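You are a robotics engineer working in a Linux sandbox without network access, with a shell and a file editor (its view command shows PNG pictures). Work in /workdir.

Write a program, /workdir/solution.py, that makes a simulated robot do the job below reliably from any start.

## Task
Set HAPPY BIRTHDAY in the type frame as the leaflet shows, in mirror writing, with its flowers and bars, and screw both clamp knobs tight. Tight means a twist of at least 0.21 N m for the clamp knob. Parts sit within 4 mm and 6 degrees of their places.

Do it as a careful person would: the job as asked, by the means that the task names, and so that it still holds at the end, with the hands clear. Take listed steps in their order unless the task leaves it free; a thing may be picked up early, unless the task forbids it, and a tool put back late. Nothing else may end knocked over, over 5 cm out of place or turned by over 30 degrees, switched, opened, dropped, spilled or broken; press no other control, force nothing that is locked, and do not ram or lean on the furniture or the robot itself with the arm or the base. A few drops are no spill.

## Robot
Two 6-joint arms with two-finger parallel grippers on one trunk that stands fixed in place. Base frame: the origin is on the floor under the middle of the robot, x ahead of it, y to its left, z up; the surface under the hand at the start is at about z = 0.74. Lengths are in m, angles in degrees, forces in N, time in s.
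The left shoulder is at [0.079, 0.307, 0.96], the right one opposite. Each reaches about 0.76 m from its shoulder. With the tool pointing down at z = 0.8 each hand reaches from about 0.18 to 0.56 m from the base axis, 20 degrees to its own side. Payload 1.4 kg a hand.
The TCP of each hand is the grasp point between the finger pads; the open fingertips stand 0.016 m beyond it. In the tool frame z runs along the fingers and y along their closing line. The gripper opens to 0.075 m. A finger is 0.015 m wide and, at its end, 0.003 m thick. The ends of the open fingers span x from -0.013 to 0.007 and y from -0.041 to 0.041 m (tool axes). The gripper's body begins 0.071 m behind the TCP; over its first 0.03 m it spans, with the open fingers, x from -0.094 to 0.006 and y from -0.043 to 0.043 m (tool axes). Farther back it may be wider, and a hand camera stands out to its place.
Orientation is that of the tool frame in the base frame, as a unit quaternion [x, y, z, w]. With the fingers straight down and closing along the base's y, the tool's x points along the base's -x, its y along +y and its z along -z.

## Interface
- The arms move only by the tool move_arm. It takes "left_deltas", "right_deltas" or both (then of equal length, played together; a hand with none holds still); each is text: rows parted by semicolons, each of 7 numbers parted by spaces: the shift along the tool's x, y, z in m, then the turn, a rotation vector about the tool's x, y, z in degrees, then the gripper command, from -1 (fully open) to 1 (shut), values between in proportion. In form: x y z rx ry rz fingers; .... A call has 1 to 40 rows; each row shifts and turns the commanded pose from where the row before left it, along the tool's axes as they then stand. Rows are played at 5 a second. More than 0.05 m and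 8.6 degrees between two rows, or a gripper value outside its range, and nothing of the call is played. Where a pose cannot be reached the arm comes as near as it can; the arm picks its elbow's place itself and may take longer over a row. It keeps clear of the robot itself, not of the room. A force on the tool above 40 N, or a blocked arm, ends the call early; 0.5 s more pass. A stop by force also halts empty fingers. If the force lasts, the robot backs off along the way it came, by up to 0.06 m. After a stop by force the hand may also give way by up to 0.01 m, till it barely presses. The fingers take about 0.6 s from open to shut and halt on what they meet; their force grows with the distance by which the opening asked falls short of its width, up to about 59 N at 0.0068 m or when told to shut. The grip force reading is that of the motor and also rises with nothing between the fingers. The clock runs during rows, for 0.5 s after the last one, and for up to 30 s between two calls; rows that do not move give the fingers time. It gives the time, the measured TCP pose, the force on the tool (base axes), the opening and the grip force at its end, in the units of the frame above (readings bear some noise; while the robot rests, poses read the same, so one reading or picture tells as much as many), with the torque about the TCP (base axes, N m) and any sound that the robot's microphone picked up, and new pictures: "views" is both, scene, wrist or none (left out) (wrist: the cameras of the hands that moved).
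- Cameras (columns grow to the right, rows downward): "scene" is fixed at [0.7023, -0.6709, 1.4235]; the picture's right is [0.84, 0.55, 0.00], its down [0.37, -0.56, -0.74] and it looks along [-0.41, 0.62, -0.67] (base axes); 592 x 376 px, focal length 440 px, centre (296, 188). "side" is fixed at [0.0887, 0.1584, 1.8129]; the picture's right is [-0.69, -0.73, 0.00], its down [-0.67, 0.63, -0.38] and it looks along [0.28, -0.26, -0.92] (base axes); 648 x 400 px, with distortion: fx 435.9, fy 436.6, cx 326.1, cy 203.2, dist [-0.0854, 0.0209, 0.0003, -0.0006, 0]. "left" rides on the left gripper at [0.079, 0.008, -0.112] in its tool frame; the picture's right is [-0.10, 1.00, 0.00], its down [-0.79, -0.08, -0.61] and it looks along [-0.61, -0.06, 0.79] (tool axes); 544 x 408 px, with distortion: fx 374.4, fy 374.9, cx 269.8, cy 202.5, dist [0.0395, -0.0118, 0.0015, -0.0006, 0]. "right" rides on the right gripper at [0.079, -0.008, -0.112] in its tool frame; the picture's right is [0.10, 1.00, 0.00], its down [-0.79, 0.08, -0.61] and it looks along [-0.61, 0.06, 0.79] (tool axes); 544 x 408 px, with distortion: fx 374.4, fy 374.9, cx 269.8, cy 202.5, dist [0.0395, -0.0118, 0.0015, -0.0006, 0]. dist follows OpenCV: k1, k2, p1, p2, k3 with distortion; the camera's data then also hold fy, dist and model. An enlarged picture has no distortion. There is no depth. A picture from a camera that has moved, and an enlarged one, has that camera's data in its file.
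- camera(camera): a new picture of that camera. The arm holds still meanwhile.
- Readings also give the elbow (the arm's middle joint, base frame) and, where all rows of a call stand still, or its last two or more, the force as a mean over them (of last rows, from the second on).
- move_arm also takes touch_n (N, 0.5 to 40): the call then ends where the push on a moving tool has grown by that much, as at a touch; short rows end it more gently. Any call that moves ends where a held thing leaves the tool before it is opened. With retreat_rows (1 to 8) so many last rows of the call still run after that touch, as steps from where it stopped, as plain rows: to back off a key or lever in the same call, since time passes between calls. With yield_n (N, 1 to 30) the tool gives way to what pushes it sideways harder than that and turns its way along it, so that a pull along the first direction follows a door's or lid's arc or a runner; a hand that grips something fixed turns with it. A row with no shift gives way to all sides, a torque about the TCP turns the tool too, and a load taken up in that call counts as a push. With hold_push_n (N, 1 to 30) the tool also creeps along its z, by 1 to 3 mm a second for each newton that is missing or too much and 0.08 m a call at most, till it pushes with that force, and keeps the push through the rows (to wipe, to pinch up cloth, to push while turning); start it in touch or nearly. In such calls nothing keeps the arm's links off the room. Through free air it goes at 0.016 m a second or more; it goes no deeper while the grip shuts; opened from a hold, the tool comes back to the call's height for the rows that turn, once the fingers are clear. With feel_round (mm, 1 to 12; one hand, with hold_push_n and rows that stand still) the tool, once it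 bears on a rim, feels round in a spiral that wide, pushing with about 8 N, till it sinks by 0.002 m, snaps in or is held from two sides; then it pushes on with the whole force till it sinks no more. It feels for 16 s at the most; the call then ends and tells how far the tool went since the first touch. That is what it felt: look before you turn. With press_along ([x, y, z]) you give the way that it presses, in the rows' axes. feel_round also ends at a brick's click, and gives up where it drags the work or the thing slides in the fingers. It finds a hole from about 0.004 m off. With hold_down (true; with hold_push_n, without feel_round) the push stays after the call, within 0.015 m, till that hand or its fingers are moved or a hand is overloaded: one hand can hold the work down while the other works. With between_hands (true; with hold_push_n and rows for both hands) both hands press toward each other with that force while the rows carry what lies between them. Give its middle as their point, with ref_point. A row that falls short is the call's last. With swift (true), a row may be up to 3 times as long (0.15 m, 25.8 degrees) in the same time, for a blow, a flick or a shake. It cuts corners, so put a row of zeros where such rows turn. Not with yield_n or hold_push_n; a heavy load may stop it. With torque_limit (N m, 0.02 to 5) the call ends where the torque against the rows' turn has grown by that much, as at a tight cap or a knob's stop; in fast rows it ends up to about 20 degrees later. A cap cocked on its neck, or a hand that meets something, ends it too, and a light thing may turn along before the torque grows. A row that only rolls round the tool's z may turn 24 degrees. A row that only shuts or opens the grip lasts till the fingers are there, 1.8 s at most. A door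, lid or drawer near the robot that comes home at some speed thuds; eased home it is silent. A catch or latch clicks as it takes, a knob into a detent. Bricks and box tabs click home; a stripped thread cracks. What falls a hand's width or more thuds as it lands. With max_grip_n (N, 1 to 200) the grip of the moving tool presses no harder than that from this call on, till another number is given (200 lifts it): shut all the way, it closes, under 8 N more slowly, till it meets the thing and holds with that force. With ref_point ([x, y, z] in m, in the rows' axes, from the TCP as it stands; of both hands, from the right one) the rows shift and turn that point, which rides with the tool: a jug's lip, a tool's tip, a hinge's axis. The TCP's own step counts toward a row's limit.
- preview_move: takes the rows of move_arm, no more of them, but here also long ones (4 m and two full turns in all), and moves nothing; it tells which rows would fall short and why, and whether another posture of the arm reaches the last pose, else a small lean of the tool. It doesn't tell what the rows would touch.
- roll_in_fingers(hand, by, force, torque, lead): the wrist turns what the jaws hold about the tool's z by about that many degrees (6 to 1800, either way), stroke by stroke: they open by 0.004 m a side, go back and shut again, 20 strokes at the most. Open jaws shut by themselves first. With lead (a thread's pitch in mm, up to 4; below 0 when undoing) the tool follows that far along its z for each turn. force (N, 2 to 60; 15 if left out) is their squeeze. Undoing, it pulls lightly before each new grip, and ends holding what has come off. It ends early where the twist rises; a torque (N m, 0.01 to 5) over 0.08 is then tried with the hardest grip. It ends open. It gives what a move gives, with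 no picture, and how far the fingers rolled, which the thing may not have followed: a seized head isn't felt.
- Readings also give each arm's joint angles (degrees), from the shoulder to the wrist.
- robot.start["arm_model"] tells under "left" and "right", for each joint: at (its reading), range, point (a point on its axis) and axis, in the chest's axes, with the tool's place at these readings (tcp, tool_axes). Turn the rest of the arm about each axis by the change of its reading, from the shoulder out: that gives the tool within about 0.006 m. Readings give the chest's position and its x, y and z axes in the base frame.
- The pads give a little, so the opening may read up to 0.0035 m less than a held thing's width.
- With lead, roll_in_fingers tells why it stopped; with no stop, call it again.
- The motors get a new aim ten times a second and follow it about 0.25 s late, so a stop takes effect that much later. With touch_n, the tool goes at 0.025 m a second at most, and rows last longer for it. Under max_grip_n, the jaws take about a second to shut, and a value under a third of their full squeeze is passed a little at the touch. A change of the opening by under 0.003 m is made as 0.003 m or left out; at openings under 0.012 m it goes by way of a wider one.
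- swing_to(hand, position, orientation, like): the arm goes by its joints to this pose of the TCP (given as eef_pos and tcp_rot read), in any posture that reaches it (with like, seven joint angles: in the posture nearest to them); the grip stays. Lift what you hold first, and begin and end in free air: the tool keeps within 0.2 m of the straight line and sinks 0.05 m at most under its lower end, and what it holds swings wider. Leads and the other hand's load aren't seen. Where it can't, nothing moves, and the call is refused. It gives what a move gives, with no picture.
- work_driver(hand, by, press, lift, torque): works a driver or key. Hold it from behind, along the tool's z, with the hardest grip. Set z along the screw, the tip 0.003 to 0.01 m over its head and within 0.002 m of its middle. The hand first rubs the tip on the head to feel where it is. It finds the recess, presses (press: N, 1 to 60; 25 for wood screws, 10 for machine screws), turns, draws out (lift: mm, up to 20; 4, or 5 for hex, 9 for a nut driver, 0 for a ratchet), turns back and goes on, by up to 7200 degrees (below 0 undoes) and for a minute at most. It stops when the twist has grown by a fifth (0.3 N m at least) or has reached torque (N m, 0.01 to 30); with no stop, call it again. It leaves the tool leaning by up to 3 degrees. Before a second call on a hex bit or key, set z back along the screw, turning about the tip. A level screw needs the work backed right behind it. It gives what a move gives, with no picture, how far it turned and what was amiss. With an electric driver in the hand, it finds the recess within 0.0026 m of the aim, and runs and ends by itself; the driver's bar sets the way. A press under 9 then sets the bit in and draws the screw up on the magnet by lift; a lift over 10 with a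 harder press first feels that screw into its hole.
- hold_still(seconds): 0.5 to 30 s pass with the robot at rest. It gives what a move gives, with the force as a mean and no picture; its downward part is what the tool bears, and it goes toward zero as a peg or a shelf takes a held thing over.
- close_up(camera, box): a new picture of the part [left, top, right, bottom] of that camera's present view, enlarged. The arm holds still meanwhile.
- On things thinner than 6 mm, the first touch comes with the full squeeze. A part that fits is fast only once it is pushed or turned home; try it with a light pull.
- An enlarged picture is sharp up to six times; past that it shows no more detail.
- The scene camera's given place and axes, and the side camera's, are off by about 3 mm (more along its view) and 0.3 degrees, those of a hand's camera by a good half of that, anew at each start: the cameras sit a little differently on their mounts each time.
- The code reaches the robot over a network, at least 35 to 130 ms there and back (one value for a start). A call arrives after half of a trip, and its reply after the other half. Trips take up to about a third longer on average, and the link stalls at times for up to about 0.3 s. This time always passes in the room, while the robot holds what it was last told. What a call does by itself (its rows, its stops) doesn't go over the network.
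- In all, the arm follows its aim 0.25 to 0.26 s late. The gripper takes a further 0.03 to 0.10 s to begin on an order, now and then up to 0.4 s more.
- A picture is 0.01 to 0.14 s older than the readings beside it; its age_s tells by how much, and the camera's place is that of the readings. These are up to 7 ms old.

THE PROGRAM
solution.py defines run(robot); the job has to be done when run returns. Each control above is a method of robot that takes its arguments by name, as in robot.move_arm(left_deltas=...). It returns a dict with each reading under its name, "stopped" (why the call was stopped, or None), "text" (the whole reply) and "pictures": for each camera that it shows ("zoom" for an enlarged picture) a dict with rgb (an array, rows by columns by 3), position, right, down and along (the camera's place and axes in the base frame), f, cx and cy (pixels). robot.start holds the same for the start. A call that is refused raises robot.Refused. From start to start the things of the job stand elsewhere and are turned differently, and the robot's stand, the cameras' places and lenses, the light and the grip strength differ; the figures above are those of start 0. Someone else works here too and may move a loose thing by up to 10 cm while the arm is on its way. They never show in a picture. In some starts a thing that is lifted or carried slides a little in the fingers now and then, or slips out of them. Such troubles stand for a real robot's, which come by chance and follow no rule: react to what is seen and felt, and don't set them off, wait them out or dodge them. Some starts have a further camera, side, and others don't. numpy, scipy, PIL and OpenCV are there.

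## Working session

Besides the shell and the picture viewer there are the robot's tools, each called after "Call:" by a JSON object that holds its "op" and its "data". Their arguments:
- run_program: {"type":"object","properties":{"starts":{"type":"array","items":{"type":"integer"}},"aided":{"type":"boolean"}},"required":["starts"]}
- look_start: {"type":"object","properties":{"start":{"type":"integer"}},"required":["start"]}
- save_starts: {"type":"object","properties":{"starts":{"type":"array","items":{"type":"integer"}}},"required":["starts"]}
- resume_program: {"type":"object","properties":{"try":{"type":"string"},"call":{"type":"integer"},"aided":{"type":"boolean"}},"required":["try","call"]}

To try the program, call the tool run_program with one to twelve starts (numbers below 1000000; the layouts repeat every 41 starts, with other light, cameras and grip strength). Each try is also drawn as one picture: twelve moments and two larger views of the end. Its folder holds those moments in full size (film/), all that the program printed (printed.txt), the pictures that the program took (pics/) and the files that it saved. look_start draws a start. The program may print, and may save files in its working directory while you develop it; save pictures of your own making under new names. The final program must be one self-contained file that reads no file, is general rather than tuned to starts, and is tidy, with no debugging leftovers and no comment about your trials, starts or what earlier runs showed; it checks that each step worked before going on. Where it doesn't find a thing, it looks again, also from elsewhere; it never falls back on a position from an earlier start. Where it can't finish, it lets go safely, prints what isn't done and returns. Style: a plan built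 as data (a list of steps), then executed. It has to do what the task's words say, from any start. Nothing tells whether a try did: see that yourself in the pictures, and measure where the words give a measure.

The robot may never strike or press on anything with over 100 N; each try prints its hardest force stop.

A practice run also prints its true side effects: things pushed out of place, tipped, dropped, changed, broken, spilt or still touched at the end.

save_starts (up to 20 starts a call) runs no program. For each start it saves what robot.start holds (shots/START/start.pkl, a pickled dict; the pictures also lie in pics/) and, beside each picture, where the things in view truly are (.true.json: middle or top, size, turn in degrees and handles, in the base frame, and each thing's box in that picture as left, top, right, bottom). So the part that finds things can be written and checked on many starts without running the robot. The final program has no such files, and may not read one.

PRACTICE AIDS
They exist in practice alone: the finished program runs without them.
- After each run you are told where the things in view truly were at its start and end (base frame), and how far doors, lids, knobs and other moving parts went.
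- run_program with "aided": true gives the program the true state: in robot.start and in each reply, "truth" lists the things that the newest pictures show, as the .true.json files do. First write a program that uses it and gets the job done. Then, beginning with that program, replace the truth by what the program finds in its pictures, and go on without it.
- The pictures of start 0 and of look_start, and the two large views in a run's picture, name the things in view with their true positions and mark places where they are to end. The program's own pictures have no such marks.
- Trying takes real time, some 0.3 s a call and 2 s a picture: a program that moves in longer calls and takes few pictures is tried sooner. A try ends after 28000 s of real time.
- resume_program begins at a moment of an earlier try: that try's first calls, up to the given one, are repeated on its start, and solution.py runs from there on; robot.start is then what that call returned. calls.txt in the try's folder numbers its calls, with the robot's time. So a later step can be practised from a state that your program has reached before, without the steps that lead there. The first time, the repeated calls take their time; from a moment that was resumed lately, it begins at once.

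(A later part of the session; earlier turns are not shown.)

```bash
cd /workdir && cat src/g_job.py
```

```text
# ---------------------------------------------------------------- the job

PITCH, KNOB_SEATED = 0.9 * MM, 22 * MM
TIGHT = 0.33


class Typesetter:
    def __init__(self, robot):
        self.robot, self.world = robot, World()
        self.arms = {hand: Arm(robot, self.world, hand) for hand in SIDE}
        self.planner, self.dice = Planner(self.world), np.random.default_rng(0)
        self.busy, self.parts, self.lost_at = 'left', {}, {}

    def take_turn(self, hand):
        """The arm of this hand, with the other one out of its way."""
        for other in self.arms.values():
            if other.hand != hand:
                other.park()
        self.busy = hand
        return self.arms[hand]

    # Looking.

    def look(self, arm):
        """Take a picture with the arm's camera and learn from it; return the things that it showed."""
        view = arm.view = View(self.robot.camera(camera=arm.hand)['pictures'][arm.hand], arm.hand)
        self.world.aim(view)
        tool = arm.tool
        margin = grid([-.0015, .0015], [-.0015, .002], [-.0015, .0015])
        view.cover(apply(tool, prism(rectangle(0.096, 0.14, (-0.042, 0)), -0.09, -0.056)))
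        for s in (-1, 1):
            view.cover(apply(tool, ((FINGER[:, None] + margin).reshape(-1, 3) + Y * arm.width / 2) * [1, s, 1]))
        if arm.held:
            view.balance(self.world.grey[arm.hand])
            self.check_grasp(arm, view)
            for hull in arm.held.shape.hulls:
                view.cover(apply(tool @ arm.grasp, (hull[:, None] + margin).reshape(-1, 3)))
        self.world.prepare(view)
        return self.world.observe(view)

    def check_grasp(self, arm, view):
        """See how the held thing lies between the fingers, and whether it has slid."""
        tool, thing = arm.tool, arm.held
        T = tool @ arm.grasp
        axes = carry(T[:3, 3] - apply(tool, TIP)) @ np.kron(np.eye(2), tool[:3, :3])
        pivot = 0.2 if thing.kind == 'knob' else 1
        stayed, slid = [fit_edges(view, thing.shape, T, axes @ np.diag((np.array(doubt) * spread(1, 1)) ** 2) @ axes.T, play, Solids([]))
                        for doubt, play in (([0.8, 0.8, 0.6, 0.4, pivot, 0.4], 2 * MM), ([4, 1.2, 4, 0.8, 7 * pivot, 0.8], 9 * MM))]
        shares = [fit.share if fit is not None and fit.count >= 15 else 0 for fit in (stayed, slid)]
        self.log('  grasp', [fit and ((offset(arm.grasp, inv(tool) @ fit.T) / spread(1, 1)).round(1), round(float(fit.share), 2)) for fit in (stayed, slid)])
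        if shares[1] > max(0.55, shares[0] + 0.12):
            arm.grasp, arm.grasp_share = inv(tool) @ slid.T, shares[1]
        elif shares[0] > max(0.5, arm.grasp_share - 0.05):
            arm.grasp, arm.grasp_share = inv(tool) @ stayed.T, max(shares[0], arm.grasp_share)

    def scan(self, points, weights, heights):
        """Look from wherever shows the most weight of these points; return the view and the things in it."""
        world, best = self.world, (0, None, None)
        for hand, arm in self.arms.items():
            n = 1500
            targets = points[self.dice.choice(len(points), n, p=weights / weights.sum())]
            yaws, leans, tilts = self.dice.uniform([-180, -25, -25], [180, 45, 25], (n, 3)).T * DEG
            poses = np.array([downward(np.zeros(3), yaw, lean) @ turn(tilt * X) for yaw, lean, tilt in zip(yaws, leans, tilts)])
            sight = poses[:, :3, :3] @ [-0.45, 0, 0.893]
            eyes = targets + sight * (self.dice.uniform(*heights, n) / sight[:, 2])[:, None]
            poses[:, :3, 3] = eyes - poses[:, :3, :3] @ HAND_CAMERA[hand][:3, 3]
            costs = world.strain(hand, poses) + abs(world.angles_for(hand, poses) - world.angles(hand)).max(1) + 3 * (hand != self.busy)
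            bulk, blind = arm.bulk()[::3], arm.blind_view()
            for k in np.flatnonzero(np.isfinite(costs))[:150]:
                body = apply(poses[k], bulk)
                if body[:, 2].min() > CRUISE + 0.005 and world.easel.gap(body).min() > 0.035 and (body[:, 1] * SIDE[hand]).min() > -0.25:
                    blind.T = poses[k] @ HAND_CAMERA[hand]
                    gain = weights @ (self.shown(blind, points) * np.minimum(blind.detail(points), 1 / heights[0] / 3)) / (1 + costs[k] / 12)
                    best = max(best, (gain, hand, poses[k]), key=lambda option: option[0])
        if not best[0]:
            raise Trouble('there is no place left to look from')
        arm = self.take_turn(best[1])
        arm.rise()
        arm.opening = 0.0
        arm.travel(best[2])
        seen = self.look(arm)
        return arm.view, seen

    def shown(self, view, points):
        corners = points[:, None] + grid([-0.018, 0.018], [-0.018, 0.018], [0])
        return view.shows(corners).all(1) & (view.detail(points) > 0.7) & ~self.world.easel.hide(points, view.eye, 0.01)

    def search(self, found, near=None, most=30):
        """Scan the table, beginning round the point near, till found() holds; return whether it does."""
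        world = self.world
        points = grid(world.frame.T[0, 3] + np.arange(-0.21, 0.26, 0.025), np.arange(-0.52, 0.6, 0.025), [TABLE + 0.015])
        points = points[world.easel.gap(points) > 0.01]
        weights = np.exp(-((points[:, 1] - world.frame.T[1, 3]) / 0.5) ** 4)
        if near is not None:
            weights = 0.02 * weights + np.exp(-((points - near)[:, :2] ** 2).sum(1) / 0.09 ** 2)
        for k in range(most):
            if found():
                break
            for thing in world.things:
                if not thing.sure and world.lacking()[thing.kind]:
                    weights[np.linalg.norm(points - thing.middle, axis=1) < 0.03] += 2 * weights.mean()
            view, _ = self.scan(points, weights, (0.24, 0.34) if k < 15 and near is None else (0.2, 0.3))
            weights[self.shown(view, points)] *= 0.15
            self.log('scan', dict(world.lacking()))
        return found()

    def inspect(self, things):
        """Look at these things from close above; return the pose of each as it would be if it need not lie flat."""
        poses = dict.fromkeys(things)
        for _ in range(3):
            left = [thing for thing in things if poses[thing] is None]
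            if left:
                points = np.vstack([apply(t.T, np.linspace(t.shape.corners.min(0), t.shape.corners.max(0), 5)[::4 if t.shape.radius < 0.05 else 1])
                                    for t in left])
                view, _ = self.scan(points, np.ones(len(points)), (0.17, 0.27))
                poses.update({thing: self.world.fit_freely(view, thing) for thing in left})
        return poses

    # Handling.

    def pick(self, arm, thing, grip, opening):
        """Close in on the thing, grip it and lift it."""
        self.lost_at[thing.kind] = thing.middle
        arm.rise()
        arm.opening = opening
        arm.travel(arm.above(thing.T @ grip.T))
        if thing not in self.look(arm) and not grip.rough:
            thing.missed = 1
            raise Trouble(f'the {thing.kind} is not where it was')
        if not np.isfinite(self.planner.taking(thing.T, grip, thing)[0]):
            raise Trouble(f'something is in the way of the {thing.kind}')
        arm.glide(thing.T @ grip.T)
        seen = self.look(arm)
        self.log('  pick miss', thing in seen, (offset(thing.T @ grip.T, arm.tool) / spread(1, 1)).round(1))
        arm.settle(thing.T @ grip.T, np.array([1.5, 1.5, 1.2, 2, 2, 2]) * spread(1, 1), TIP)
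        self.log('  pick set ', (offset(thing.T @ grip.T, arm.tool) / spread(1, 1)).round(1))
        grasp = inv(arm.tool) @ thing.T
        arm.fingers(0, max_grip_n=200)
        self.log('  width', arm.width, grip.width, arm.reply[arm.hand + '_grip_force'])
        if not (6 * MM if grip.rough else grip.width - 4.5 * MM) < arm.width < grip.width + 2 * MM:
            arm.fingers(opening)
            thing.missed = 1
            raise Trouble(f'the fingers did not close on the {thing.kind}')
        self.world.remove(thing)
        arm.take(thing, shift(apply(grasp, grip.T[:3, 3]) * [1, 0, 1]) @ inv(grip.T))
        arm.grasp_share = 0.0
        arm.rise()
        self.look(arm)

    def lower(self, arm, seat, tolerance=np.array([1, 1.5, 1.5, 1, 2, 1.5])):
        """Bring the held thing into its seat."""
        world = self.world

        def tool_at(T):
            return world.frame.T @ T @ inv(arm.grasp)

        arm.travel(arm.above(tool_at(seat.clear[0])))
        self.look(arm)
        for T in seat.clear:
            if abs(offset(arm.tool, tool_at(T))[:3]).max() > 2 * MM:
                arm.glide(tool_at(T), pace=6 * MM)
                self.look(arm)
            self.log('  put miss', (offset(world.frame.T @ T, arm.tool @ arm.grasp) / spread(1, 1)).round(1))
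            arm.settle(tool_at(T), tolerance * spread(1, 1) * (1 if T is seat.clear[-1] else 1.6), arm.grasp[:3, 3])
            self.log('  put set ', (offset(world.frame.T @ T, arm.tool @ arm.grasp) / spread(1, 1)).round(1))
        arm.glide(*map(tool_at, seat.touch), pace=4 * MM, touching=True)
        self.log('  put down', (offset(world.frame.T @ seat.touch[-1], arm.tool @ arm.grasp) / spread(1, 1)).round(1))

    def put(self, arm, seat, rough=False):
        """Bring the held thing into its seat and let go; return whether it is seen to lie there."""
        world, thing = self.world, arm.held
        self.lower(arm, seat)
        arm.fingers(arm.width + 2 * MM + 2 * seat.release)
        thing.T, thing.merit = world.frame.T @ seat.home, 1.0
        self.lost_at[thing.kind] = thing.middle
        world.add(thing, np.r_[2.5 * MM, 2.5 * MM, LYING_FLAT[2:5], (4 if rough else 1) * min(5 * DEG, 2 * MM / thing.shape.radius)])
        if seat.shove:
            arm.glide(shift(seat.shove * world.frame.T[:3, 0] + 1.5 * MM * (Y + Z)) @ arm.tool, pace=5 * MM, touching=True, rest=1)
            arm.glide(shift(-4 * MM * world.frame.T[:3, 0]) @ arm.tool, rest=0, touching=True)
        arm.rise()
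        seen = thing in self.look(arm)
        self.log('  lies', seen, (offset(world.frame.T @ seat.home, thing.T) / spread(1, 1)).round(1))
        return seen

    def stroke(self, hand, T, start, end, press, moved):
        """Lead the shut fingers, turned as T, from one point to another, pressing down by so much."""
        arm = self.take_turn(hand)
        arm.rise()
        arm.opening = 0.0
        above = shift(start + (4 * MM if press else 0) * Z) @ T
        arm.travel(arm.above(above))
        self.look(arm)
        arm.glide(above)
        arm.settle(above, spread(2, 3), apply(inv(T), np.zeros(3)))
        if press:
            arm.glide(shift(start - press * Z) @ T, pace=5 * MM, touching=True, rest=1)
        arm.glide(shift(end - press * Z) @ T, pace=5 * MM, touching=True)
        self.log('  stroked', (offset(shift(end) @ T, arm.tool) / spread(1, 1)).round(1))
        if not press:
            arm.glide(shift(4 * MM * unit(start - end)) @ arm.tool, touching=True, rest=0)
        for thing, way in moved.items():
            thing.T = shift(way) @ thing.T
            self.world.loosen(thing, 2 + np.linalg.norm(way) / MM / 10, min(15 if press else 4, 3 * MM / thing.shape.radius / DEG))
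        arm.rise()
        return self.look(arm)

    def push(self, start, end, moved):
        """Push with shut fingertips from one point of the frame to another."""
        start, end = apply(self.world.frame.T, np.array([start, end]))
        cost, hand, T = self.planner.pushing(start, end)
        self.log('push', cost, hand)
        if hand is None:
            raise Trouble('there is no room to push')
        self.stroke(hand, T, start, end, 0, moved)

    def drag(self, thing):
        start, end, hand, T = self.planner.dragging(thing)
        self.log('drag', thing.kind, hand, start, end, T[:3, 2], T[:3, 1])
        self.lost_at[thing.kind] = end
        thing.missed = thing not in self.stroke(hand, T, start, end, 8 * MM, {thing: end - start})

    def take_for(self, kind, seat):
        """Get a thing of this kind into a hand that can bring it into the seat; return that arm."""
        world = self.world
        for _ in range(10):
            if not self.search(lambda: world.loose(kind), self.lost_at.get(kind)):
                raise Trouble(f'no {kind} was found')
            move = self.planner.plan(world.loose(kind), seat, self.busy)
            if move is None:
                self.drag(world.loose(kind)[0])
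                continue
            self.log('move', kind, move.hand, 'cost %.1f' % move.cost, 'direct' if move.seat is seat else 'relay', 'rough' * move.grip.rough, move.T[:2, 3], move.grip.T[:3, 3] / MM, move.grip.T[:3, 2], move.opening)
            arm = self.make(move, move.seat is not seat)
            if arm.held:
                return arm
        raise Trouble(f'the {kind} could not be taken')

    def make(self, move, relay):
        arm, move.thing.T = self.take_turn(move.hand), move.T
        self.pick(arm, move.thing, move.grip, move.opening)
        if relay:
            move.thing.missed = not self.put(arm, move.seat, move.grip.rough)
        return arm

    def recover(self):
        """After trouble: lift the hand clear, and lay down on the table whatever it still holds."""
        for arm in self.arms.values():
            if arm.held:
                self.lost_at[arm.held.kind] = arm.tool[:3, 3]
                arm.fingers(0)
                if arm.width < arm.held_width / 2:
                    self.world.held[arm.hand] = None
            elif arm.width > 6 * MM and not arm.opening:
                arm.fingers(arm.width + 10 * MM)
            arm.rise()
            if arm.held:
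                thing, grip = arm.held, Grip(inv(arm.grasp), arm.width, 0)
                spots = self.planner.free_spots(thing)
                costs = self.planner.reach(arm.hand, spots, [grip])[:, 0] + 4 * np.linalg.norm(spots[:, :3, 3] - arm.tool[:3, 3], axis=1)
                seats = [(costs[k], table_seat(self.world.in_frame(spots[k]))) for k in np.argsort(costs)[:30]]
                thing.missed = not self.put(arm, min(seats, key=lambda s: s[0] + self.planner.putting(s[1], grip, thing))[1], True)

    # The steps.

    def find_frame(self):
        """Find the frame and the leaflet behind it, from well above the table."""
        for arm in self.arms.values():
            arm.swing(ik(arm.hand, arm.home()))
        for x, y, yaw, hand in itertools.product((0.38, 0.3), (0.17, 0.06), (60, 30), SIDE):
            arm = self.take_turn(hand)
            arm.opening = 0.0
            arm.travel(downward([x, y * SIDE[hand], 0.93], -yaw * DEG * SIDE[hand], -5 * DEG))
            self.look(arm)
            if self.world.frame is not None:
                break
        else:
            raise Trouble('the type frame was not found')
        frame, found = self.world.frame.T, []
        for hand, lean in ((arm.hand, 35), *itertools.product(SIDE, (45, 25))):
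            arm = self.take_turn(hand)
            arm.travel(downward([frame[0, 3] - 0.06, frame[1, 3] + 0.06 * SIDE[hand], 0.98], -15 * DEG * SIDE[hand], lean * DEG))
            self.look(arm)
            found.append(find_leaflet(arm.view, frame))
            if found[-1][0] > 0.55:
                break
        self.world.easel = EASEL.at(max(found, key=lambda entry: entry[0])[1])
        self.log('frame', self.world.frame.T[:3, 3], 'easel', [(m, T[:2, 3], heading(T)) for m, T in found])

    def find_parts(self):
        self.search(lambda: not self.world.lacking(), most=20)
        self.world.found_at = [thing.T[:2, 3] for thing in self.world.things]

    def fetch_far_parts(self):
        """While the frame is empty the hand can reach low over it: bring in the parts that lie behind it."""
        world, planner = self.world, self.planner
        for _ in range(14):
            far = [thing for kind in STOCK for thing in world.loose(kind) if world.in_frame(thing.T)[0, 3] > 0 and planner.takeable(thing) > 6]
            if not far:
                break
            thing = far[0]
            spots = planner.free_spots(thing)
            handy = np.min([planner.reach(hand, spots, GRIPS[thing.kind]).mean(1, where=np.array([g.cost < 0.3 for g in GRIPS[thing.kind]])) for hand in SIDE], 0)
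            move = planner.cheapest(planner.rough_relays(thing, spots, np.minimum(handy, 9)), None)
            self.log('fetch', thing.kind, thing.T[:2, 3], move and (move.cost, move.hand, move.grip.T[:3, 2], move.grip.cost))
            if move is None or move.cost > 35:
                self.drag(thing)
            else:
                self.make(move, True)
            self.search(lambda: thing.sure or not world.lacking()[thing.kind], self.lost_at[thing.kind], 4)

    def set_part(self, name, kind, seat, place):
        """Bring a part into its seat in the frame and make sure that it lies flat there."""
        arm = self.take_for(kind, seat)
        thing, thing.placed, thing.place = arm.held, True, place
        if not self.put(arm, seat) or thing.shape.radius > 0.05:
            T = self.inspect([thing])[thing]
            lift = None if T is None else apply(self.world.in_frame(T), thing.shape.corners[thing.shape.corners[:, 2] == 0])[:, 2].max() - BED
            self.log('  inspected', lift, (offset(self.world.frame.T @ seat.home, thing.T) / spread(1, 1)).round(1))
            if T is None or lift > 4.5 * MM:
                thing.placed, thing.missed, thing.T = False, T is None, thing.T if T is None else T
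                self.world.add(thing, spread(1.5, 1.5 * MM / thing.shape.radius / DEG))
                raise Trouble(f'the {kind} does not lie flat in the frame')
        self.parts[name] = thing

    def outline(self, name):
        """A part's corners, in the frame's axes."""
        thing = self.parts[name]
        return apply(self.world.in_frame(thing.T), thing.shape.corners)

    def lay_bar(self, row, x):
        """Lay a spacing bar at x, or as far short of it as the arms need."""
        if row:
            face = min(self.outline(name)[:, 0].min() for name in self.parts) - BAR[1] / 2
            seats = [bar_seat(face, gap * MM, 0) for gap in (5, 8, 11, 14, 17, 20) if face - gap * MM > -0.035 or gap == 5]
        else:
            seats = [bar_seat(x, 2 * MM, 11 * MM)] + [bar_seat(x, gap * MM, 0) for gap in (12, 20, 28)]
        costs = [self.planner.seat_cost('bar', seat) + (3 if row else 4) * k for k, seat in enumerate(seats)]
        self.log('bar seats', costs)
        self.set_part(('bar', row), 'bar', seats[np.argmin(costs)], flat(x, 0, np.pi / 2, BED))

    def set_block(self, row, k, x, y):
        kind, bar = ROWS[row][k], self.world.in_frame(self.parts['bar', row].T)
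        face = bar[0, 3] + (y - bar[1, 3]) * bar[0, 0] / bar[1, 0] - BAR[1] / 2
        backed = face > x + DEPTH / 2 - 4 * MM
        gap = max(0, self.outline((row, k - 1))[:, 1].max() - (y - WIDTH[kind] / 2)) if k else 0
        height = 13 if k == len(ROWS[row]) - 1 else 6 if k else 4
        seat = block_seat(face - DEPTH / 2, y, gap + 4 * MM, height * MM, (16 if backed else 13) * MM)
        self.set_part((row, k), kind, seat, flat(x, y, -np.pi / 2, BED))

    def shortfall(self, name):
        """How far a part lies short of its place toward the far rail, at its worst corner."""
        thing = self.parts[name]
        return apply(thing.place, thing.shape.corners)[:, 0].min() - self.outline(name)[:, 0].min()

    def push_up(self, names, allowed):
        """Push those of these parts that lie short toward the far rail, with all that is before them."""
        for _ in range(2 * len(names) + 3):
            name = max(names, key=self.shortfall)
            thing, corners = self.parts[name], self.outline(name)
            self.log('short', [round(self.shortfall(n) / MM, 1) for n in names])
            if self.shortfall(name) < allowed:
                return
            y = corners[:, 1].mean()
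            if thing.kind == 'bar':
                y += np.clip(8 * (corners[corners[:, 1] < y, 0].min() - corners[corners[:, 1] > y, 0].min()), -0.04, 0.04)
            home = apply(thing.place, thing.shape.corners)[:, 0].min()
            moved = {t: (self.world.frame.T @ t.place - t.T)[:3, 3] * X for t in self.parts.values() if t is thing or t.place[0, 3] > home + 0.02}
            self.push([corners[:, 0].min() - 11 * MM, y, BED + 7 * MM], [home + 4 * MM, y, BED + 7 * MM], moved)
            self.inspect([thing])
        raise Trouble('the type does not close up')

    def lay_clamp(self, x):
        self.set_part('clamp', 'clamp', clamp_seat(x), flat(x, 0, np.pi / 2, BED))

    def roll(self, arm, stud, tool, yaws, heights, pace=7.5 * DEG, **options):
        """Turn the hand about a stud, from the first of these headings and heights of the knob to the second."""
        n = int(abs(yaws[1] - yaws[0]) / pace) + 3
        arm.follow([self.world.angles_for(arm.hand, self.world.frame.T @ flat(*stud, np.interp(s, (0, 1), yaws), np.interp(s, (0, 1), heights)) @ tool)
                    for s in eased(n)], **options)

    def start_knob(self, k):
        """Press a knob onto its stud and turn it till a light pull shows that the thread has caught."""
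        world, stud = self.world, STUDS[k]
        arm = self.take_for('knob', knob_seat(stud))
        for aside in grid([0, -1, 1], [0, -1, 1])[[0, 0, 1, 2, 3, 6, 0]] * 1.2 * MM:
            yaws = self.planner.stroke(arm.hand, stud, inv(arm.grasp))
            seat = knob_seat(stud + aside, yaws[0])
            self.lower(arm, seat, np.array([0.6, 0.6, 1.5, 1, 1, 4]))
            self.log('knob pressed', np.array(yaws) / DEG, world.in_frame(arm.tool @ arm.grasp)[:3, 3] / MM)
            self.roll(arm, stud, inv(arm.grasp), yaws, [seat.touch[0][2, 3]] * 2, touching=True)
            low = arm.tool
            arm.glide(shift(7 * MM * Z) @ low, pace=3 * MM, touching=True)
            self.log('knob pulled', world.in_frame(low @ arm.grasp)[:3, 3] / MM, (arm.tool - low)[:3, 3] / MM, arm.reply[arm.hand + '_contact_force'])
            if (arm.tool - low)[2, 3] < 3 * MM and world.in_frame(low @ arm.grasp)[2, 3] < STUD_TOP - MM:
                thing, thing.placed, thing.T = arm.held, True, world.frame.T @ flat(*stud, 0, STUD_TOP - 4 * MM)
                arm.glide(low, pace=3 * MM, touching=True, rest=0)
                arm.fingers(2 * (KNOB_RADIUS + seat.release))
                self.parts['knob', k] = world.add(thing, np.r_[0.3 * MM, 0.3 * MM, 1.5 * MM, LYING_FLAT[3:]])
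                return
        raise Trouble('the knob does not catch on its stud')

    def tighten_knob(self, k):
        """Turn a knob on its stud, stroke by stroke, till it takes the full twist."""
        world, stud, thing = self.world, STUDS[k], self.parts['knob', k]
        opening = 2 * KNOB_RADIUS + 12 * MM
        options = [(cost + SWITCH_COST * (hand != self.busy), hand, grip.T) for hand in SIDE
                   for cost, grip in zip(self.planner.final_grips(hand, thing, knob_seat(stud)), GRIPS['knob'])]
        _, hand, tool = min(options, key=lambda option: option[0])
        arm, yaws, resisted = self.take_turn(hand), self.planner.stroke(hand, stud, tool), False

        def regrip(force, look):
            height = world.in_frame(thing.T)[2, 3]
            goal = world.frame.T @ flat(*stud, yaws[0], height) @ tool
            if arm.opening == opening and np.linalg.norm(offset(arm.tool @ shift(TIP), goal @ shift(TIP))[:3]) < 0.01:
                yaw = (heading(world.in_frame(arm.tool @ inv(tool))) - np.mean(yaws) + np.pi) % (2 * np.pi) - np.pi + np.mean(yaws)
                self.roll(arm, stud, tool, (yaw, yaws[0]), [height] * 2, rest=1)
            else:
                arm.rise()
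                arm.opening = opening
                arm.travel(arm.above(goal))
                self.look(arm)
                arm.glide(goal)
            if look:
                self.look(arm)
                height = world.in_frame(thing.T)[2, 3]
            arm.settle(world.frame.T @ flat(*stud, yaws[0], height) @ tool, np.array([1.5, 1.5, 1.5, 2, 2, 5]) * spread(1, 1), TIP)
            arm.fingers(0, max_grip_n=force)
            if abs(arm.width - 2 * KNOB_RADIUS) > 3 * MM:
                raise Trouble('the knob is not on its stud')
            return height

        for count in range(int(9 * 2 * np.pi / (yaws[0] - yaws[1])) + 6):
            height = regrip(200 if resisted else 35, resisted or count % 3 == 0)
            sweep = (yaws[0], max(yaws[1], yaws[0] - 50 * DEG)) if resisted else yaws
            self.roll(arm, stud, tool, sweep, [height - MM] * 2, (1.5 if resisted else 7.5) * DEG, touching=True, rest=0,
                      torque_limit=TIGHT if resisted else 0.12)
            stopped, twist = arm.reply['stopped'], arm.reply[hand + '_ft_torque'][2]
            self.log('stroke', resisted, round(height / MM, 1), round(heading(world.in_frame(arm.tool @ inv(tool))) / DEG), np.array(sweep) / DEG, twist, stopped)
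            arm.fingers(opening)
            if resisted and stopped and height < KNOB_SEATED + 2 * MM:
                arm.rise()
                return
            thing.T = shift(-PITCH * (sweep[0] - sweep[1]) / (2 * np.pi) * (not stopped) * Z) @ thing.T
            world.cov[world.slots[thing][2], world.slots[thing][2]] += (0.4 * MM) ** 2
            resisted = bool(stopped)
        raise Trouble('the knob does not come tight')

    def finish(self):
        for arm in self.arms.values():
            arm.park()


def make_plan():
    """The steps, each as its description, its method and that method's arguments."""
    steps = [('find the type frame', Typesetter.find_frame, ()), ('find the parts', Typesetter.find_parts, ()),
             ('fetch the parts behind the frame', Typesetter.fetch_far_parts, ())]
    x = INSIDE[0]
    for row, text in enumerate(ROWS):
        steps.append((f'lay spacing bar {row + 1}', Typesetter.lay_bar, (row, x - BAR[1] / 2)))
        if row:
            steps.append(('close up the first row', Typesetter.push_up, ([('bar', row)], 1.5 * MM)))
        x, y = x - BAR[1] - DEPTH, -INSIDE[1]
        for k, kind in enumerate(text):
            steps.append((f'set {kind} of {text}', Typesetter.set_block, (row, k, x + DEPTH / 2, y + WIDTH[kind] / 2)))
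            y += WIDTH[kind]
    steps += [('close up the second row', Typesetter.push_up, ([(1, k) for k in range(len(ROWS[1]))], 2 * MM)),
              ('lay the clamp bar', Typesetter.lay_clamp, (x - CLAMP[1] / 2,))]
    for k in range(len(STUDS)):
        steps += [(f'start knob {k + 1} on its stud', Typesetter.start_knob, (k,)), (f'screw knob {k + 1} tight', Typesetter.tighten_knob, (k,))]
    return steps + [('take the hands clear', Typesetter.finish, ())]


PLAN = make_plan()
ATTEMPTS = 7


def carry_out(job, step):
    """Do one step, recovering and trying again after trouble; return the last trouble if it stays undone."""
    _, method, arguments = step
    trouble = None
    for _ in range(ATTEMPTS):
        try:
            if trouble:
                job.recover()
            return method(job, *arguments)
        except (Trouble, job.robot.Refused) as error:
            job.log('TROUBLE', step[0], error)
            trouble = error
    return trouble


def run(robot):
    job = Typesetter(robot)
    for k, step in enumerate(PLAN):
        job.log('==', step[0])
        trouble = carry_out(job, step)
        if trouble:
            carry_out(job, ('let go', Typesetter.recover, ()))
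            carry_out(job, PLAN[-1])
            print(f'Stopped: {trouble}. Not done: ' + '; '.join(text for text, _, _ in PLAN[k:]) + '.')
            return
    print('The type is set and both knobs are tight.')
```

```bash
cd /workdir && cat src/d_world.py
```

```text
# ---------------------------------------------------------------- what is where

MOUNT, ZERO, FLEX, LASH, LENS, LOCAL = range(6)
ARM_DOUBT = np.array([spread(3, 1), np.array([1.5, 1.5, 2, 2.5, 2.5, 3]) * DEG, np.array([0, .06, .06, .3, .3, .3]) * DEG,
                      np.full(6, 0.05 * DEG), spread(1.7, 0.2), np.full(6, 0.08 * DEG)])
PLAY = np.array([0.17, 0.05, 0.04, 0.09, 0.1, 0.07]) * DEG
LYING_FLAT = np.r_[20 * MM, 20 * MM, 0.15 * MM, 0.15 * DEG, 0.15 * DEG, 30 * DEG]
ROWS = ('*HAPPY*', 'BIRTHDAY')
STOCK = Counter(''.join(ROWS), bar=2, clamp=1, knob=2)
LEAST_SHARE = {'frame': 0.45, 'clamp': 0.55, 'bar': 0.65, 'knob': 0.5, **dict.fromkeys(WIDTH, 0.6)}
WEIGHT = {'bar': 0.3, 'knob': 0.5, 'clamp': 1.5}
GATE = 35


@dataclass(eq=False)
class Thing:
    kind: str
    T: np.ndarray
    merit: float = 0.0
    missed: int = 0
    placed: bool = False
    place: np.ndarray = None

    @property
    def sure(self):
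        return self.placed or (self.merit > LEAST_SHARE[self.kind] + 0.08 and not self.missed)

    @property
    def shape(self):
        return SHAPES[self.kind]

    @property
    def middle(self):
        return apply(self.T, self.shape.middle)

    @property
    def solids(self):
        return self.shape.solids.at(self.T)


def likenesses(kind, T, near):
    """Of the poses in which a thing at T looks the same, the one most like near."""
    if kind == 'knob':
        return T @ turn(heading(inv(T) @ near) * Z)
    return T @ turn(np.pi * Z) if kind in TWO_WAYS and T[:3, 0] @ near[:3, 0] < 0 else T


def convincing(kind, fit, least_shown):
    return fit is not None and fit.share > LEAST_SHARE[kind] and fit.shown > least_shown and fit.count >= 15


class World:
    """A Kalman filter over the poses of the things and the errors of the arms and their cameras."""

    def __init__(self):
        self.cov, self.slots, self.errors = np.zeros((0, 0)), {}, {}
        self.things, self.frame, self.easel, self.grey, self.joints = [], None, Solids([]), {}, {}
        self.found_at, self.held = [], dict.fromkeys(SIDE)
        for hand in SIDE:
            self.errors[hand] = np.zeros((6, 6))
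            self.errors[hand][LASH] = PLAY
            self.renew(hand, ARM_DOUBT.ravel())

    def renew(self, key, doubt):
        """Forget how sure the filter was about key."""
        if key not in self.slots:
            self.slots[key] = len(self.cov) + np.arange(len(doubt))
            self.cov = np.pad(self.cov, (0, len(doubt)))
        i = self.slots[key]
        self.cov[i], self.cov[:, i] = 0, 0
        self.cov[i, i] = doubt ** 2

    def add(self, thing, doubt=LYING_FLAT):
        if thing not in self.things:
            self.things.append(thing)
        self.renew(thing, doubt)
        return thing

    def remove(self, thing):
        self.things.remove(thing)
        gone = self.slots.pop(thing)
        self.cov = np.delete(np.delete(self.cov, gone, 0), gone, 1)
        self.slots = {key: i - 6 * (i[0] > gone[0]) for key, i in self.slots.items()}

    def loosen(self, thing, mm, degrees):
        i = self.slots[thing][[0, 1, 5]]
        self.cov[i, i] += np.array([mm * MM, mm * MM, degrees * DEG]) ** 2

    def loose(self, kind):
        return [thing for thing in self.things if thing.kind == kind and thing.sure and not thing.placed]

    def lacking(self):
        return STOCK - Counter(thing.kind for thing in [*self.things, *self.held.values()] if thing and thing.sure)

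    def in_frame(self, T):
        return inv(self.frame.T) @ T

    def load(self, hand):
        return WEIGHT.get(self.held[hand].kind, 0.1) if self.held[hand] else 0.0

    def solids(self, without=(), near=None, within=0.0):
        return Solids.join([self.easel] + [thing.solids for thing in self.things if thing not in without and (
            near is None or np.linalg.norm(thing.T[:2, 3] - near[:2]) < within + thing.shape.radius)])

    def floor(self, p):
        inside = self.frame is not None and (abs(apply(inv(self.frame.T), p)[:2]) < INSIDE).all()
        return TABLE + BED * inside

    # The arms as they truly stand.

    def note_joints(self, hand, q, lash):
        if hand in self.joints:
            moved = abs(q - self.joints[hand][0])
            keep = np.exp(-moved.max() / (15 * DEG)) * np.where(moved > 0.15 * DEG, 0.85, 0.99)
            i = self.slots[hand].reshape(6, 6)[LOCAL]
            self.errors[hand][LOCAL] *= keep
            self.cov[i] *= keep[:, None]
            self.cov[:, i] *= keep
            self.cov[i, i] += ARM_DOUBT[LOCAL] ** 2 * (1 - keep ** 2)
        self.joints[hand] = q, lash

    def mount(self, hand):
        return nudge(shift(shoulder(hand)), self.errors[hand][MOUNT]) @ shift(-shoulder(hand))

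    def bends(self, hand, q, lash):
        e = self.errors[hand]
        return e[ZERO] + e[FLEX] * weight_torques(hand, q, self.load(hand)) - e[LASH] * lash + e[LOCAL]

    def angles(self, hand):
        q, lash = self.joints[hand]
        return q + self.bends(hand, q, lash)

    def tool(self, hand):
        return self.mount(hand) @ fk(hand, self.angles(hand))

    def angles_for(self, hand, T):
        return ik(hand, inv(self.mount(hand)) @ T)

    def strain(self, hand, T):
        q, gap = self.angles_for(hand, T), stand_gap(T)
        cost = strain(q - self.errors[hand][ZERO]) + (np.maximum(0, 0.025 - gap) / 0.008) ** 2
        return np.where((q[..., 2] > BEND + 12 * DEG) & (gap > 0), cost, np.inf)

    def lens(self, hand):
        return nudge(HAND_CAMERA[hand], self.errors[hand][LENS])

    def aim(self, view):
        """Give the view its camera's pose; return how that pose depends on the filter's state."""
        hand = view.hand
        tool, (q, lash) = self.tool(hand), self.joints[hand]
        view.T = tool @ self.lens(hand)
        J = carry(view.eye - tool[:3, 3]) @ jacobian(hand, self.angles(hand))
        return np.hstack([carry(view.eye - shoulder(hand)), J, J * weight_torques(hand, q, self.load(hand)), -J * lash,
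                          np.kron(np.eye(2), tool[:3, :3]), J])

    # Learning from pictures.

    def relation(self, view, thing):
        """State indices, their effect on the pose in which the view sees the thing, and that pose's covariance."""
        J = self.aim(view)
        J = np.hstack([np.eye(6), -carry(thing.T[:3, 3] - view.eye) @ J])
        i = np.r_[self.slots[thing], self.slots[view.hand]]
        return i, J, J @ self.cov[np.ix_(i, i)] @ J.T

    def absorb(self, view, thing, fit):
        """Take a fit in, unless it disagrees with what is known."""
        i, J, S = self.relation(view, thing)
        sight, rough = thing.middle - view.eye, {'knob': 3, 'clamp': 2}.get(thing.kind, 1)
        noise = np.diag(spread(0.15 * rough, 0.15 * rough * MM / thing.shape.radius / DEG) ** 2)
        noise[:3, :3] += np.outer(sight, sight) * (0.15 * rough * MM / thing.shape.radius) ** 2
        r = offset(thing.T, likenesses(thing.kind, fit.T, thing.T))
        r = r + np.linalg.solve(fit.info + np.diag(spread(100, 60) ** -2), fit.pull)
        gain = np.linalg.solve(np.eye(6) + fit.info @ (S + noise), fit.info)
        if r @ gain @ r > GATE:
            return False
        cross = self.cov[:, i] @ J.T
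        step = cross @ gain @ r
        self.cov -= cross @ ((gain + gain.T) / 2) @ cross.T
        for key, slot in self.slots.items():
            if isinstance(key, Thing):
                key.T = nudge(key.T, step[slot])
            else:
                self.errors[key] += step[slot].reshape(self.errors[key].shape)
        self.aim(view)
        thing.missed = 0
        thing.merit = max(thing.merit, fit.share * fit.shown * min(1, 0.4 + 0.6 * view.detail(thing.middle)))
        return True

    def prepare(self, view):
        """Place the view's camera and balance its colours on the bare table."""
        self.aim(view)
        pixels = grid(*[np.linspace(4, n - 5, 40) for n in view.size])
        points = view.on_plane(pixels, TABLE)
        bare = ((points[:, :2] > (0.28, -0.5)) & (points[:, :2] < (0.7, 0.5))).all(1) & (view.sample(view.free, pixels) > 0)
        bare[bare] = ~self.solids().hide(points[bare], view.eye, 5 * MM)
        if bare.sum() > 60 or view.hand not in self.grey:
            self.grey[view.hand] = np.median(view.sample(view.rgb, pixels[bare] if bare.any() else pixels), 0) + 1.0
        view.balance(self.grey[view.hand])

    def around(self, T, kind, without):
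        return self.solids(without, T[:3, 3], SHAPES[kind].radius + 0.06)

    def track(self, view, thing, most_play):
        """Fit a known thing near where it is expected; return whether it was there."""
        if view.detail(thing.middle) < 0.4 or view.shows(apply(thing.T, thing.shape.edges[:, :3])).sum() < 30:
            return False
        S = self.relation(view, thing)[2]
        play = 2.5 * np.sqrt(S.diagonal()[:3].max() + S[5, 5] * thing.shape.radius ** 2)
        if play > most_play:
            return False
        fit = fit_edges(view, thing.shape, thing.T, 2 * S + np.diag(spread(0.4, 0.3 * MM / thing.shape.radius / DEG) ** 2), play,
                        self.around(thing.T, thing.kind, [thing]))
        least_shown = (0.25 if play < 5 * MM else 0.5) * (0.4 if thing.shape.radius > 0.05 else 1)
        return convincing(thing.kind, fit, least_shown) and self.absorb(view, thing, fit)

    def fit_freely(self, view, thing):
        """The pose in which the view shows a thing if it need not lie flat; None if it is not there."""
        tilt = min(10 * DEG, 4 * MM / thing.shape.radius)
        doubt = self.relation(view, thing)[2] + np.diag(np.r_[2 * MM, 2 * MM, 4 * MM, tilt, tilt, tilt / 2] ** 2)
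        fit = fit_edges(view, thing.shape, thing.T, doubt, 8 * MM, self.around(thing.T, thing.kind, [thing]))
        return fit.T if convincing(thing.kind, fit, 0.3) else None

    def fit_guess(self, view, kind, T, aimed, rivals):
        """Fit a guess that was made for the table's height, with the camera thought to be at aimed."""
        top = SHAPES[kind].corners[:, 2].max()
        T = view.T @ inv(aimed) @ T
        pixel = view.pixels(apply(T, top * Z)[None])
        floor = self.floor(view.on_plane(pixel, TABLE + BED + top)[0])
        T = flat(*view.on_plane(pixel, floor + top)[0, :2], heading(T), floor)
        play = 4 * MM if kind in WIDTH else 9 * MM
        probe = self.add(Thing(kind, T), np.r_[play / 2, play / 2, LYING_FLAT[2:5], 4 * DEG])
        S = self.relation(view, probe)[2]
        self.remove(probe)
        return fit_edges(view, SHAPES[kind], T, S + np.diag(spread(0.5, 0.5) ** 2), play, self.around(T, kind, rivals))

    def take_guess(self, view, options, aimed, seen, only_known):
        """Fit the best of these (score, kind, pose) guesses at one spot, and match it with a known thing or add it."""
        spot = (view.T @ inv(aimed) @ options[0][2])[:3, 3]
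        rivals = [t for t in self.things if t is not self.frame and np.linalg.norm(t.T[:2, 3] - spot[:2]) < 0.018]
        if any(t in seen for t in rivals):
            return
        fits = [(score, kind, self.fit_guess(view, kind, T, aimed, rivals)) for score, kind, T in options[:3]
                if score > max(0.66, options[0][0] - 0.1)]
        fits = [(score + fit.share, kind, fit) for score, kind, fit in fits if convincing(kind, fit, 0.85 if kind in WIDTH else 0.7)]
        if not fits:
            return
        _, kind, fit = max(fits, key=lambda entry: entry[0])
        spot = fit.T[:3, 3]
        known = [t for t in self.things if t.kind == kind and t not in seen and np.linalg.norm(t.T[:3, 3] - spot) < 0.08]
        thing = next((t for t in sorted(known, key=lambda t: np.linalg.norm(t.T[:3, 3] - spot)) if self.absorb(view, t, fit)), None)
        if thing is None:
            if only_known or any(t.placed or (t.kind != kind and t.merit > fit.share and not t.missed) for t in rivals):
                return
            thing = self.add(Thing(kind, flat(*spot[:2], heading(fit.T), self.floor(spot))))
            if not self.absorb(view, thing, fit):
                return self.remove(thing)
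            for rival in rivals:
                self.remove(rival)
        seen.add(thing)

    def find_bars(self, view, kind, seen):
        size, aimed = BAR if kind == 'bar' else CLAMP, view.T

        def wanted(points):
            return ~self.easel.hide(points, view.eye, 0.01) & (self.frame.solids.gap(points - 0.01 * Z) > 0.002)

        for T in find_rectangles(view, 0.7 * size[2], [size[:2]], np.arange(0, 180, 3) * DEG, kind == 'bar', wanted):
            top = apply(T, grid(np.linspace(-0.07, 0.07, 15), [-0.003, 0.003], [0.7 * size[2]]))
            shown = top[view.shows(top) & ~self.easel.hide(top, view.eye, 0.01)]
            if len(shown) < 20 or Solids.join(t.solids for t in self.things if t in seen or t.placed).gap(top).min() < 0:
                continue
            _, red, yellow = tints(view.sample(view.colour, view.pixels(shown)))
            if np.mean(red > 0.2 if kind == 'bar' else (red < 0.2) & (yellow < 0.25)) > 0.8:
                self.take_guess(view, [(0.7, kind, T)], aimed, seen, False)

    def find_frame(self, view):
        outlines, fits = [2 * INSIDE, 2 * (INSIDE + RAIL)], []
        for T in find_rectangles(view, RAIL_TOP, outlines, np.arange(-15, 16, 2.5) * DEG, False, lambda p: abs(p[:, 1]) < 0.4)[:3]:
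            fit = fit_edges(view, SHAPES['frame'], T, np.diag(spread(6, 2) ** 2), 8 * MM, Solids([]))
            if fit is not None and fit.share > 0.6 and fit.shown > 0.5:
                fits.append(fit)
        if fits:
            fit = max(fits, key=lambda f: f.count)
            self.frame = self.add(Thing('frame', flat(*fit.T[:2, 3], heading(fit.T)), placed=True))
            self.absorb(view, self.frame, fit)

    def observe(self, view):
        """Learn from a prepared view; return the things that it showed."""
        seen = set()

        def track_all(most_play):
            for thing in sorted(self.things, key=lambda t: (t is not self.frame, -view.detail(t.middle))):
                if thing not in seen and self.track(view, thing, most_play):
                    seen.add(thing)

        def wanted(point):
            known = Solids.join(t.solids for t in self.things if t in seen or t.placed)
            return not self.easel.hide(point[None], view.eye, 0.015)[0] and known.gap(point[None] - 0.008 * Z)[0] > 0.002

        track_all(10 * MM)
        for only_known in (True, False, False)[len(seen) > 1:]:
            aimed = view.T
            for options in find_small_things(view, wanted):
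                self.take_guess(view, options, aimed, seen, only_known)
            track_all(25 * MM)
            if not only_known and np.linalg.norm(offset(aimed, view.T)[3:]) < DEG:
                break
        if self.frame is None:
            self.find_frame(view)
        else:
            self.weed(view, seen)
        return seen

    def weed(self, view, seen):
        """Note the things that are not where they were, seek the long ones anew, and forget what is not there."""
        for thing in [t for t in self.things if t not in seen and not t.placed]:
            top = apply(thing.T, thing.shape.corners[thing.shape.corners[:, 2] > 0.01] * [1.1, 1.1, 1])
            clear = view.shows(top) & ~self.around(thing.T, thing.kind, [thing]).hide(top, view.eye, 0)
            thing.missed += bool(seen) and clear.mean() > 0.8 and view.detail(thing.middle) > 0.9
        for kind in ('bar', 'clamp'):
            if kind in self.lacking():
                self.find_bars(view, kind, seen)
        for thing in [t for t in self.things if t.missed > 1 or (not t.sure and STOCK[t.kind] and not self.lacking()[t.kind])]:
            self.remove(thing)
```

```bash
cd /workdir && cat src/e_arm.py
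```

```text
# ---------------------------------------------------------------- moving an arm

FULL_OPENING = 0.075
CRUISE = TABLE + 0.046
# A joint that moves one way stays behind its aim by  way * (a + b |torque|) + c own weight's torque + d + e load's torque.
FRICTION = np.array([[.27, 0, 0, 0, 0], [.4, .1, -.03, 0, -.7], [.45, .06, 0, 0, -.7]] + [[.58, .13, 0, 0, -5]] * 3) * DEG
FRICTION_DOUBT = np.array([[.1, 0, 0, .03, 0], [.2, .04, .06, .1, .4], [.2, .05, .06, .1, .4]] + [[.2, .1, .15, .08, 3]] * 3) * DEG
SCATTER = np.array([0.12, 0.25, 0.28, 0.14, 0.14, 0.14]) * DEG
JOINT_SETS = np.array(list(itertools.product((False, True), repeat=6)))


class Trouble(Exception):
    """A step did not go as it should."""


def eased(n):
    """n rising shares of a way, slow at both ends."""
    pace = np.minimum(1, np.minimum(np.arange(n) + 1, n - np.arange(n) - 0.4) / 2.5)
    return np.cumsum(pace) / pace.sum()


class Arm:
    """One arm. Poses given to it are true poses; it makes up for the joints' errors, play and friction."""

    def __init__(self, robot, world, hand):
        self.robot, self.world, self.hand = robot, world, hand
        self.friction = FRICTION.copy()
        self.friction_cov = np.array([np.diag(d ** 2) for d in FRICTION_DOUBT])
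        self.opening, self.view = FULL_OPENING, None
        self.grasp, self.held_width, self.command_known = None, None, False
        self.q, self.lash = None, np.zeros(6)
        self.read(robot.start)
        self.command = fk(hand, self.q)

    @property
    def tool(self):
        return self.world.tool(self.hand)

    @property
    def held(self):
        return self.world.held[self.hand]

    def read(self, reply):
        q = np.array(reply[self.hand + '_joint angles'])[[0, 1, 3, 4, 5, 6]] * DEG
        J = jacobian(self.hand, q)[:3]
        miss = reply[self.hand + '_eef_pos'] - fk(self.hand, q)[:3, 3]
        q = q + J.T @ np.linalg.solve(J @ J.T + 0.02 * np.eye(3), miss)
        if self.q is not None:
            self.lash = np.clip(self.lash + (q - self.q) / PLAY, -1, 1)
        self.q, self.width, self.reply = q, reply[self.hand + '_grip_width'], reply
        self.world.note_joints(self.hand, q, self.lash)

    def drag_terms(self, q, way):
        own, whole = [weight_torques(self.hand, q, load) for load in (0, self.world.load(self.hand))]
        return np.c_[way, way * abs(whole), own, np.ones(6), whole - own]

    def learn_friction(self, way):
        behind = ik(self.hand, self.command) - self.q
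        for j, terms in enumerate(self.drag_terms(self.q, way)):
            self.friction_cov[j, 3, 3] += (0.15 * SCATTER[j]) ** 2
            miss, gain = behind[j] - terms @ self.friction[j], self.friction_cov[j] @ terms
            if way[j]:
                doubt = terms @ gain + SCATTER[j] ** 2 + miss ** 2 / 4
                self.friction[j] += gain * miss / doubt
                self.friction_cov[j] -= np.outer(gain, gain) / doubt

    def send(self, poses, rest=0, **options):
        """Play commanded poses as rows, then rest rows."""
        rows, fingers, before = [], 1 - 2 * self.opening / FULL_OPENING, self.command
        for T in poses:
            step = inv(before) @ T
            spin = rotvec(step[:3, :3])
            n = int(max(np.linalg.norm(step[:3, 3]) / 0.048, np.linalg.norm(spin) / (8.4 * DEG))) + 1
            rows += [[*(step[:3, 3] @ rot(spin * k / n) / n), *(spin / n / DEG), fingers] for k in range(n)]
            before = T
        rows += [[0, 0, 0, 0, 0, 0, fingers]] * rest
        for k in range(0, len(rows), 40):
            text = ';'.join(' '.join(f'{v:.7f}' for v in row) for row in rows[k:k + 40])
            self.read(self.robot.move_arm(**{self.hand + '_deltas': text}, **options))
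            if self.reply['stopped']:
                break
        self.command, reason = before, self.reply['stopped']
        if reason:
            self.command, self.command_known = fk(self.hand, self.q), False
        if self.held and (self.width < self.held_width / 2 or 'left the tool' in (reason or '')):
            raise Trouble(f'the {self.held.kind} slipped from the fingers')
        if reason and 'torque_limit' not in options:
            raise Trouble(f'the {self.hand} arm was {reason}')

    def swing(self, q):
        """Go by the joints to these readings; afterwards the commanded pose is known exactly."""
        T = fk(self.hand, q)
        self.robot.swing_to(hand=self.hand, position=T[:3, 3].tolist(), orientation=Rotation.from_matrix(T[:3, :3]).as_quat().tolist(),
                            like=(np.insert(q, 2, 0) / DEG).tolist())
        self.command, self.command_known = T, True
        self.send([], rest=2)

    def follow(self, path, rest=2, touching=False, **options):
        """Lead the true joint angles through path, aiming ahead of each joint by its friction."""
        before, q, way, ways, aims = self.world.angles(self.hand), self.q, np.zeros(6), [], []
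        start, roam = self.q, abs(np.array(path) - before).max(0)
        for angles in path:
            way = np.where((abs(angles - before) > 0.004 * DEG) & (roam > 0.06 * DEG), np.sign(angles - before), way)
            lash = np.where(way == 0, self.lash, way)
            q = angles - self.world.bends(self.hand, q + angles - before, lash)
            if not aims:
                aims.append(start + (self.drag_terms(start, 0.8 * way) * self.friction).sum(1))
            aims.append(q + (self.drag_terms(q, way) * self.friction).sum(1))
            ways.append(way)
            before = angles
        lowest = np.maximum(LOW + DEG, [-9, -9, BEND + 8 * DEG, -9, -9, -9])
        self.send([fk(self.hand, np.clip(aim, lowest, HIGH - DEG)) for aim in aims], rest, **options)
        last = np.vstack([start, *path])[-4:]
        sure = (way * (self.q - start) > 0.3 * DEG) & (np.array(ways[-3:]) == way).all(0)
        self.lash = np.where(abs(last[-1] - last[0]) > 0.5 * DEG, way, self.lash) if len(path) > 3 else self.lash
        self.world.joints[self.hand] = self.q, self.lash
        if not touching:
            self.learn_friction(way * sure)

    def glide(self, *goals, pace=10 * MM, **options):
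        """Move the tool along straight lines through these poses."""
        T, path = self.tool, []
        for goal in goals:
            d = offset(T, goal)
            n = int(max(np.linalg.norm(d[:3]) / pace, np.linalg.norm(d[3:]) / (0.35 * DEG * pace / MM))) + 2
            path += [self.world.angles_for(self.hand, nudge(T, d * share)) for share in eased(n)]
            T = goal
        self.follow(path, **options)

    def settle(self, goal, tolerance, point=np.zeros(3), tries=4, **options):
        """Trim the pose until the tool's point is within tolerance (a nudge) of where goal has it.

        Each joint that is moved brings its own scatter, so only the most useful ones are.
        """
        for attempt in range(tries + 1):
            T, angles = self.tool, self.world.angles(self.hand)
            miss = offset(T @ shift(point), goal @ shift(point)) / tolerance
            J = carry(T[:3, :3] @ point) @ jacobian(self.hand, angles) / tolerance[:, None]
            choices = []
            for used in JOINT_SETS:
                A = J * used
                step = np.linalg.solve(A.T @ A + np.eye(6) / (8 * DEG) ** 2, A.T @ miss)
                choices.append((((miss - A @ step) ** 2).sum() + 0.5 * ((A * SCATTER) ** 2).sum(), step))
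            step = min(choices, key=lambda choice: choice[0])[1]
            if abs(miss).max() < 1 or attempt == tries or not step.any():
                return abs(miss).max()
            self.follow([angles + step * share for share in ((0.6, 1) if abs(step).max() > DEG else (1,))], rest=1, **options)

    def bulk(self):
        """Points on the hand and on what it holds, in the tool's frame."""
        points = hand_points(self.opening, self.width)
        return np.vstack([points, apply(self.grasp, self.held.shape.corners)]) if self.held else points

    def route(self, q0, q1):
        """Joint angles from q0 to q1 that pass just over the things on the table; None if something is in the way."""
        mount, points = self.world.mount(self.hand), self.bulk()

        def gap(T):
            return min(self.world.easel.gap(apply(T, points)).min(), stand_gap(T))

        poses = [mount @ fk(self.hand, q) for q in np.linspace(q0, q1, 9)]
        length = max(max(np.linalg.norm(d[:3]) / 0.045, np.linalg.norm(d[3:]) / (8 * DEG)) for d in map(offset, poses, poses[1:]))
        low, high = [apply(T, points)[:, 2].min() for T in (poses[0], poses[-1])]
        margin = min(0.012, gap(poses[0]) - 0.004, gap(poses[-1]) - 0.004)
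        path = []
        for share in eased(int(8 * length) + 4):
            q = q0 + (q1 - q0) * share
            T = mount @ fk(self.hand, q)
            lift = low + (high - low) * share - apply(T, points)[:, 2].min()
            lifted = shift(lift * Z) @ T
            if lift > 0 or np.isfinite(self.world.strain(self.hand, lifted)):
                q = self.world.angles_for(self.hand, lifted)
            if gap(mount @ fk(self.hand, q)) < margin:
                return None
            path.append(q)
        return path

    def rise(self):
        """Lift the hand straight up till it is above everything on the table."""
        lack = CRUISE - apply(self.tool, self.bulk())[:, 2].min()
        if lack > 6 * MM:
            self.glide(shift(lack * Z) @ self.tool, rest=1)
        if not self.command_known:
            self.swing(self.q)

    def travel(self, goal):
        """Go through free air to a pose above the things."""
        self.rise()
        q0, q1 = self.world.angles(self.hand), self.world.angles_for(self.hand, goal)
        path = self.route(q0, q1)
        for radius, height in ((0.36, 0.86), (0.32, 1.0)):
            if path is None:
                azimuth = -SIDE[self.hand] * np.clip((q0[0] + q1[0]) / 2, -40 * DEG, 50 * DEG)
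                via = ik(self.hand, downward(shoulder(self.hand) * [1, 1, 0] + rot(azimuth * Z) @ [radius, 0, height], azimuth))
                via[5] = (q0[5] + q1[5]) / 2
                legs = [self.route(q0, via), self.route(via, q1)]
                path = None if None in legs else legs[0] + legs[1]
        if path is None:
            raise Trouble(f'no free way for the {self.hand} arm')
        self.follow(path)

    def home(self):
        s = SIDE[self.hand]
        return downward([0.21, 0.45 * s, 0.98], 45 * DEG * s)

    @property
    def parked(self):
        return np.linalg.norm(offset(self.tool, self.home())[:3]) < 0.04

    def park(self):
        if not self.parked:
            self.travel(self.home())

    def above(self, T):
        """T, raised till the hand and its load are over everything on the table."""
        return shift(max(0, CRUISE - apply(T, self.bulk())[:, 2].min()) * Z) @ T

    def blind_view(self):
        """What the camera could see past the shut fingers, for planning a look."""
        view = View(self.robot.start['pictures'][self.hand], self.hand)
        view.T = HAND_CAMERA[self.hand]
        view.cover(np.vstack([FINGER, FINGER * [1, -1, 1]]))
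        view.cover(prism(rectangle(0.096, 0.14, (-0.042, 0)), -0.09, -0.056))
        return view

    def take(self, thing, grasp):
        self.world.held[self.hand], self.grasp, self.held_width = thing, grasp, self.width

    def fingers(self, opening, **options):
        self.opening = float(np.clip(opening, 0, FULL_OPENING))
        if opening:
            self.world.held[self.hand] = None
        self.send([], rest=1, **options)
```

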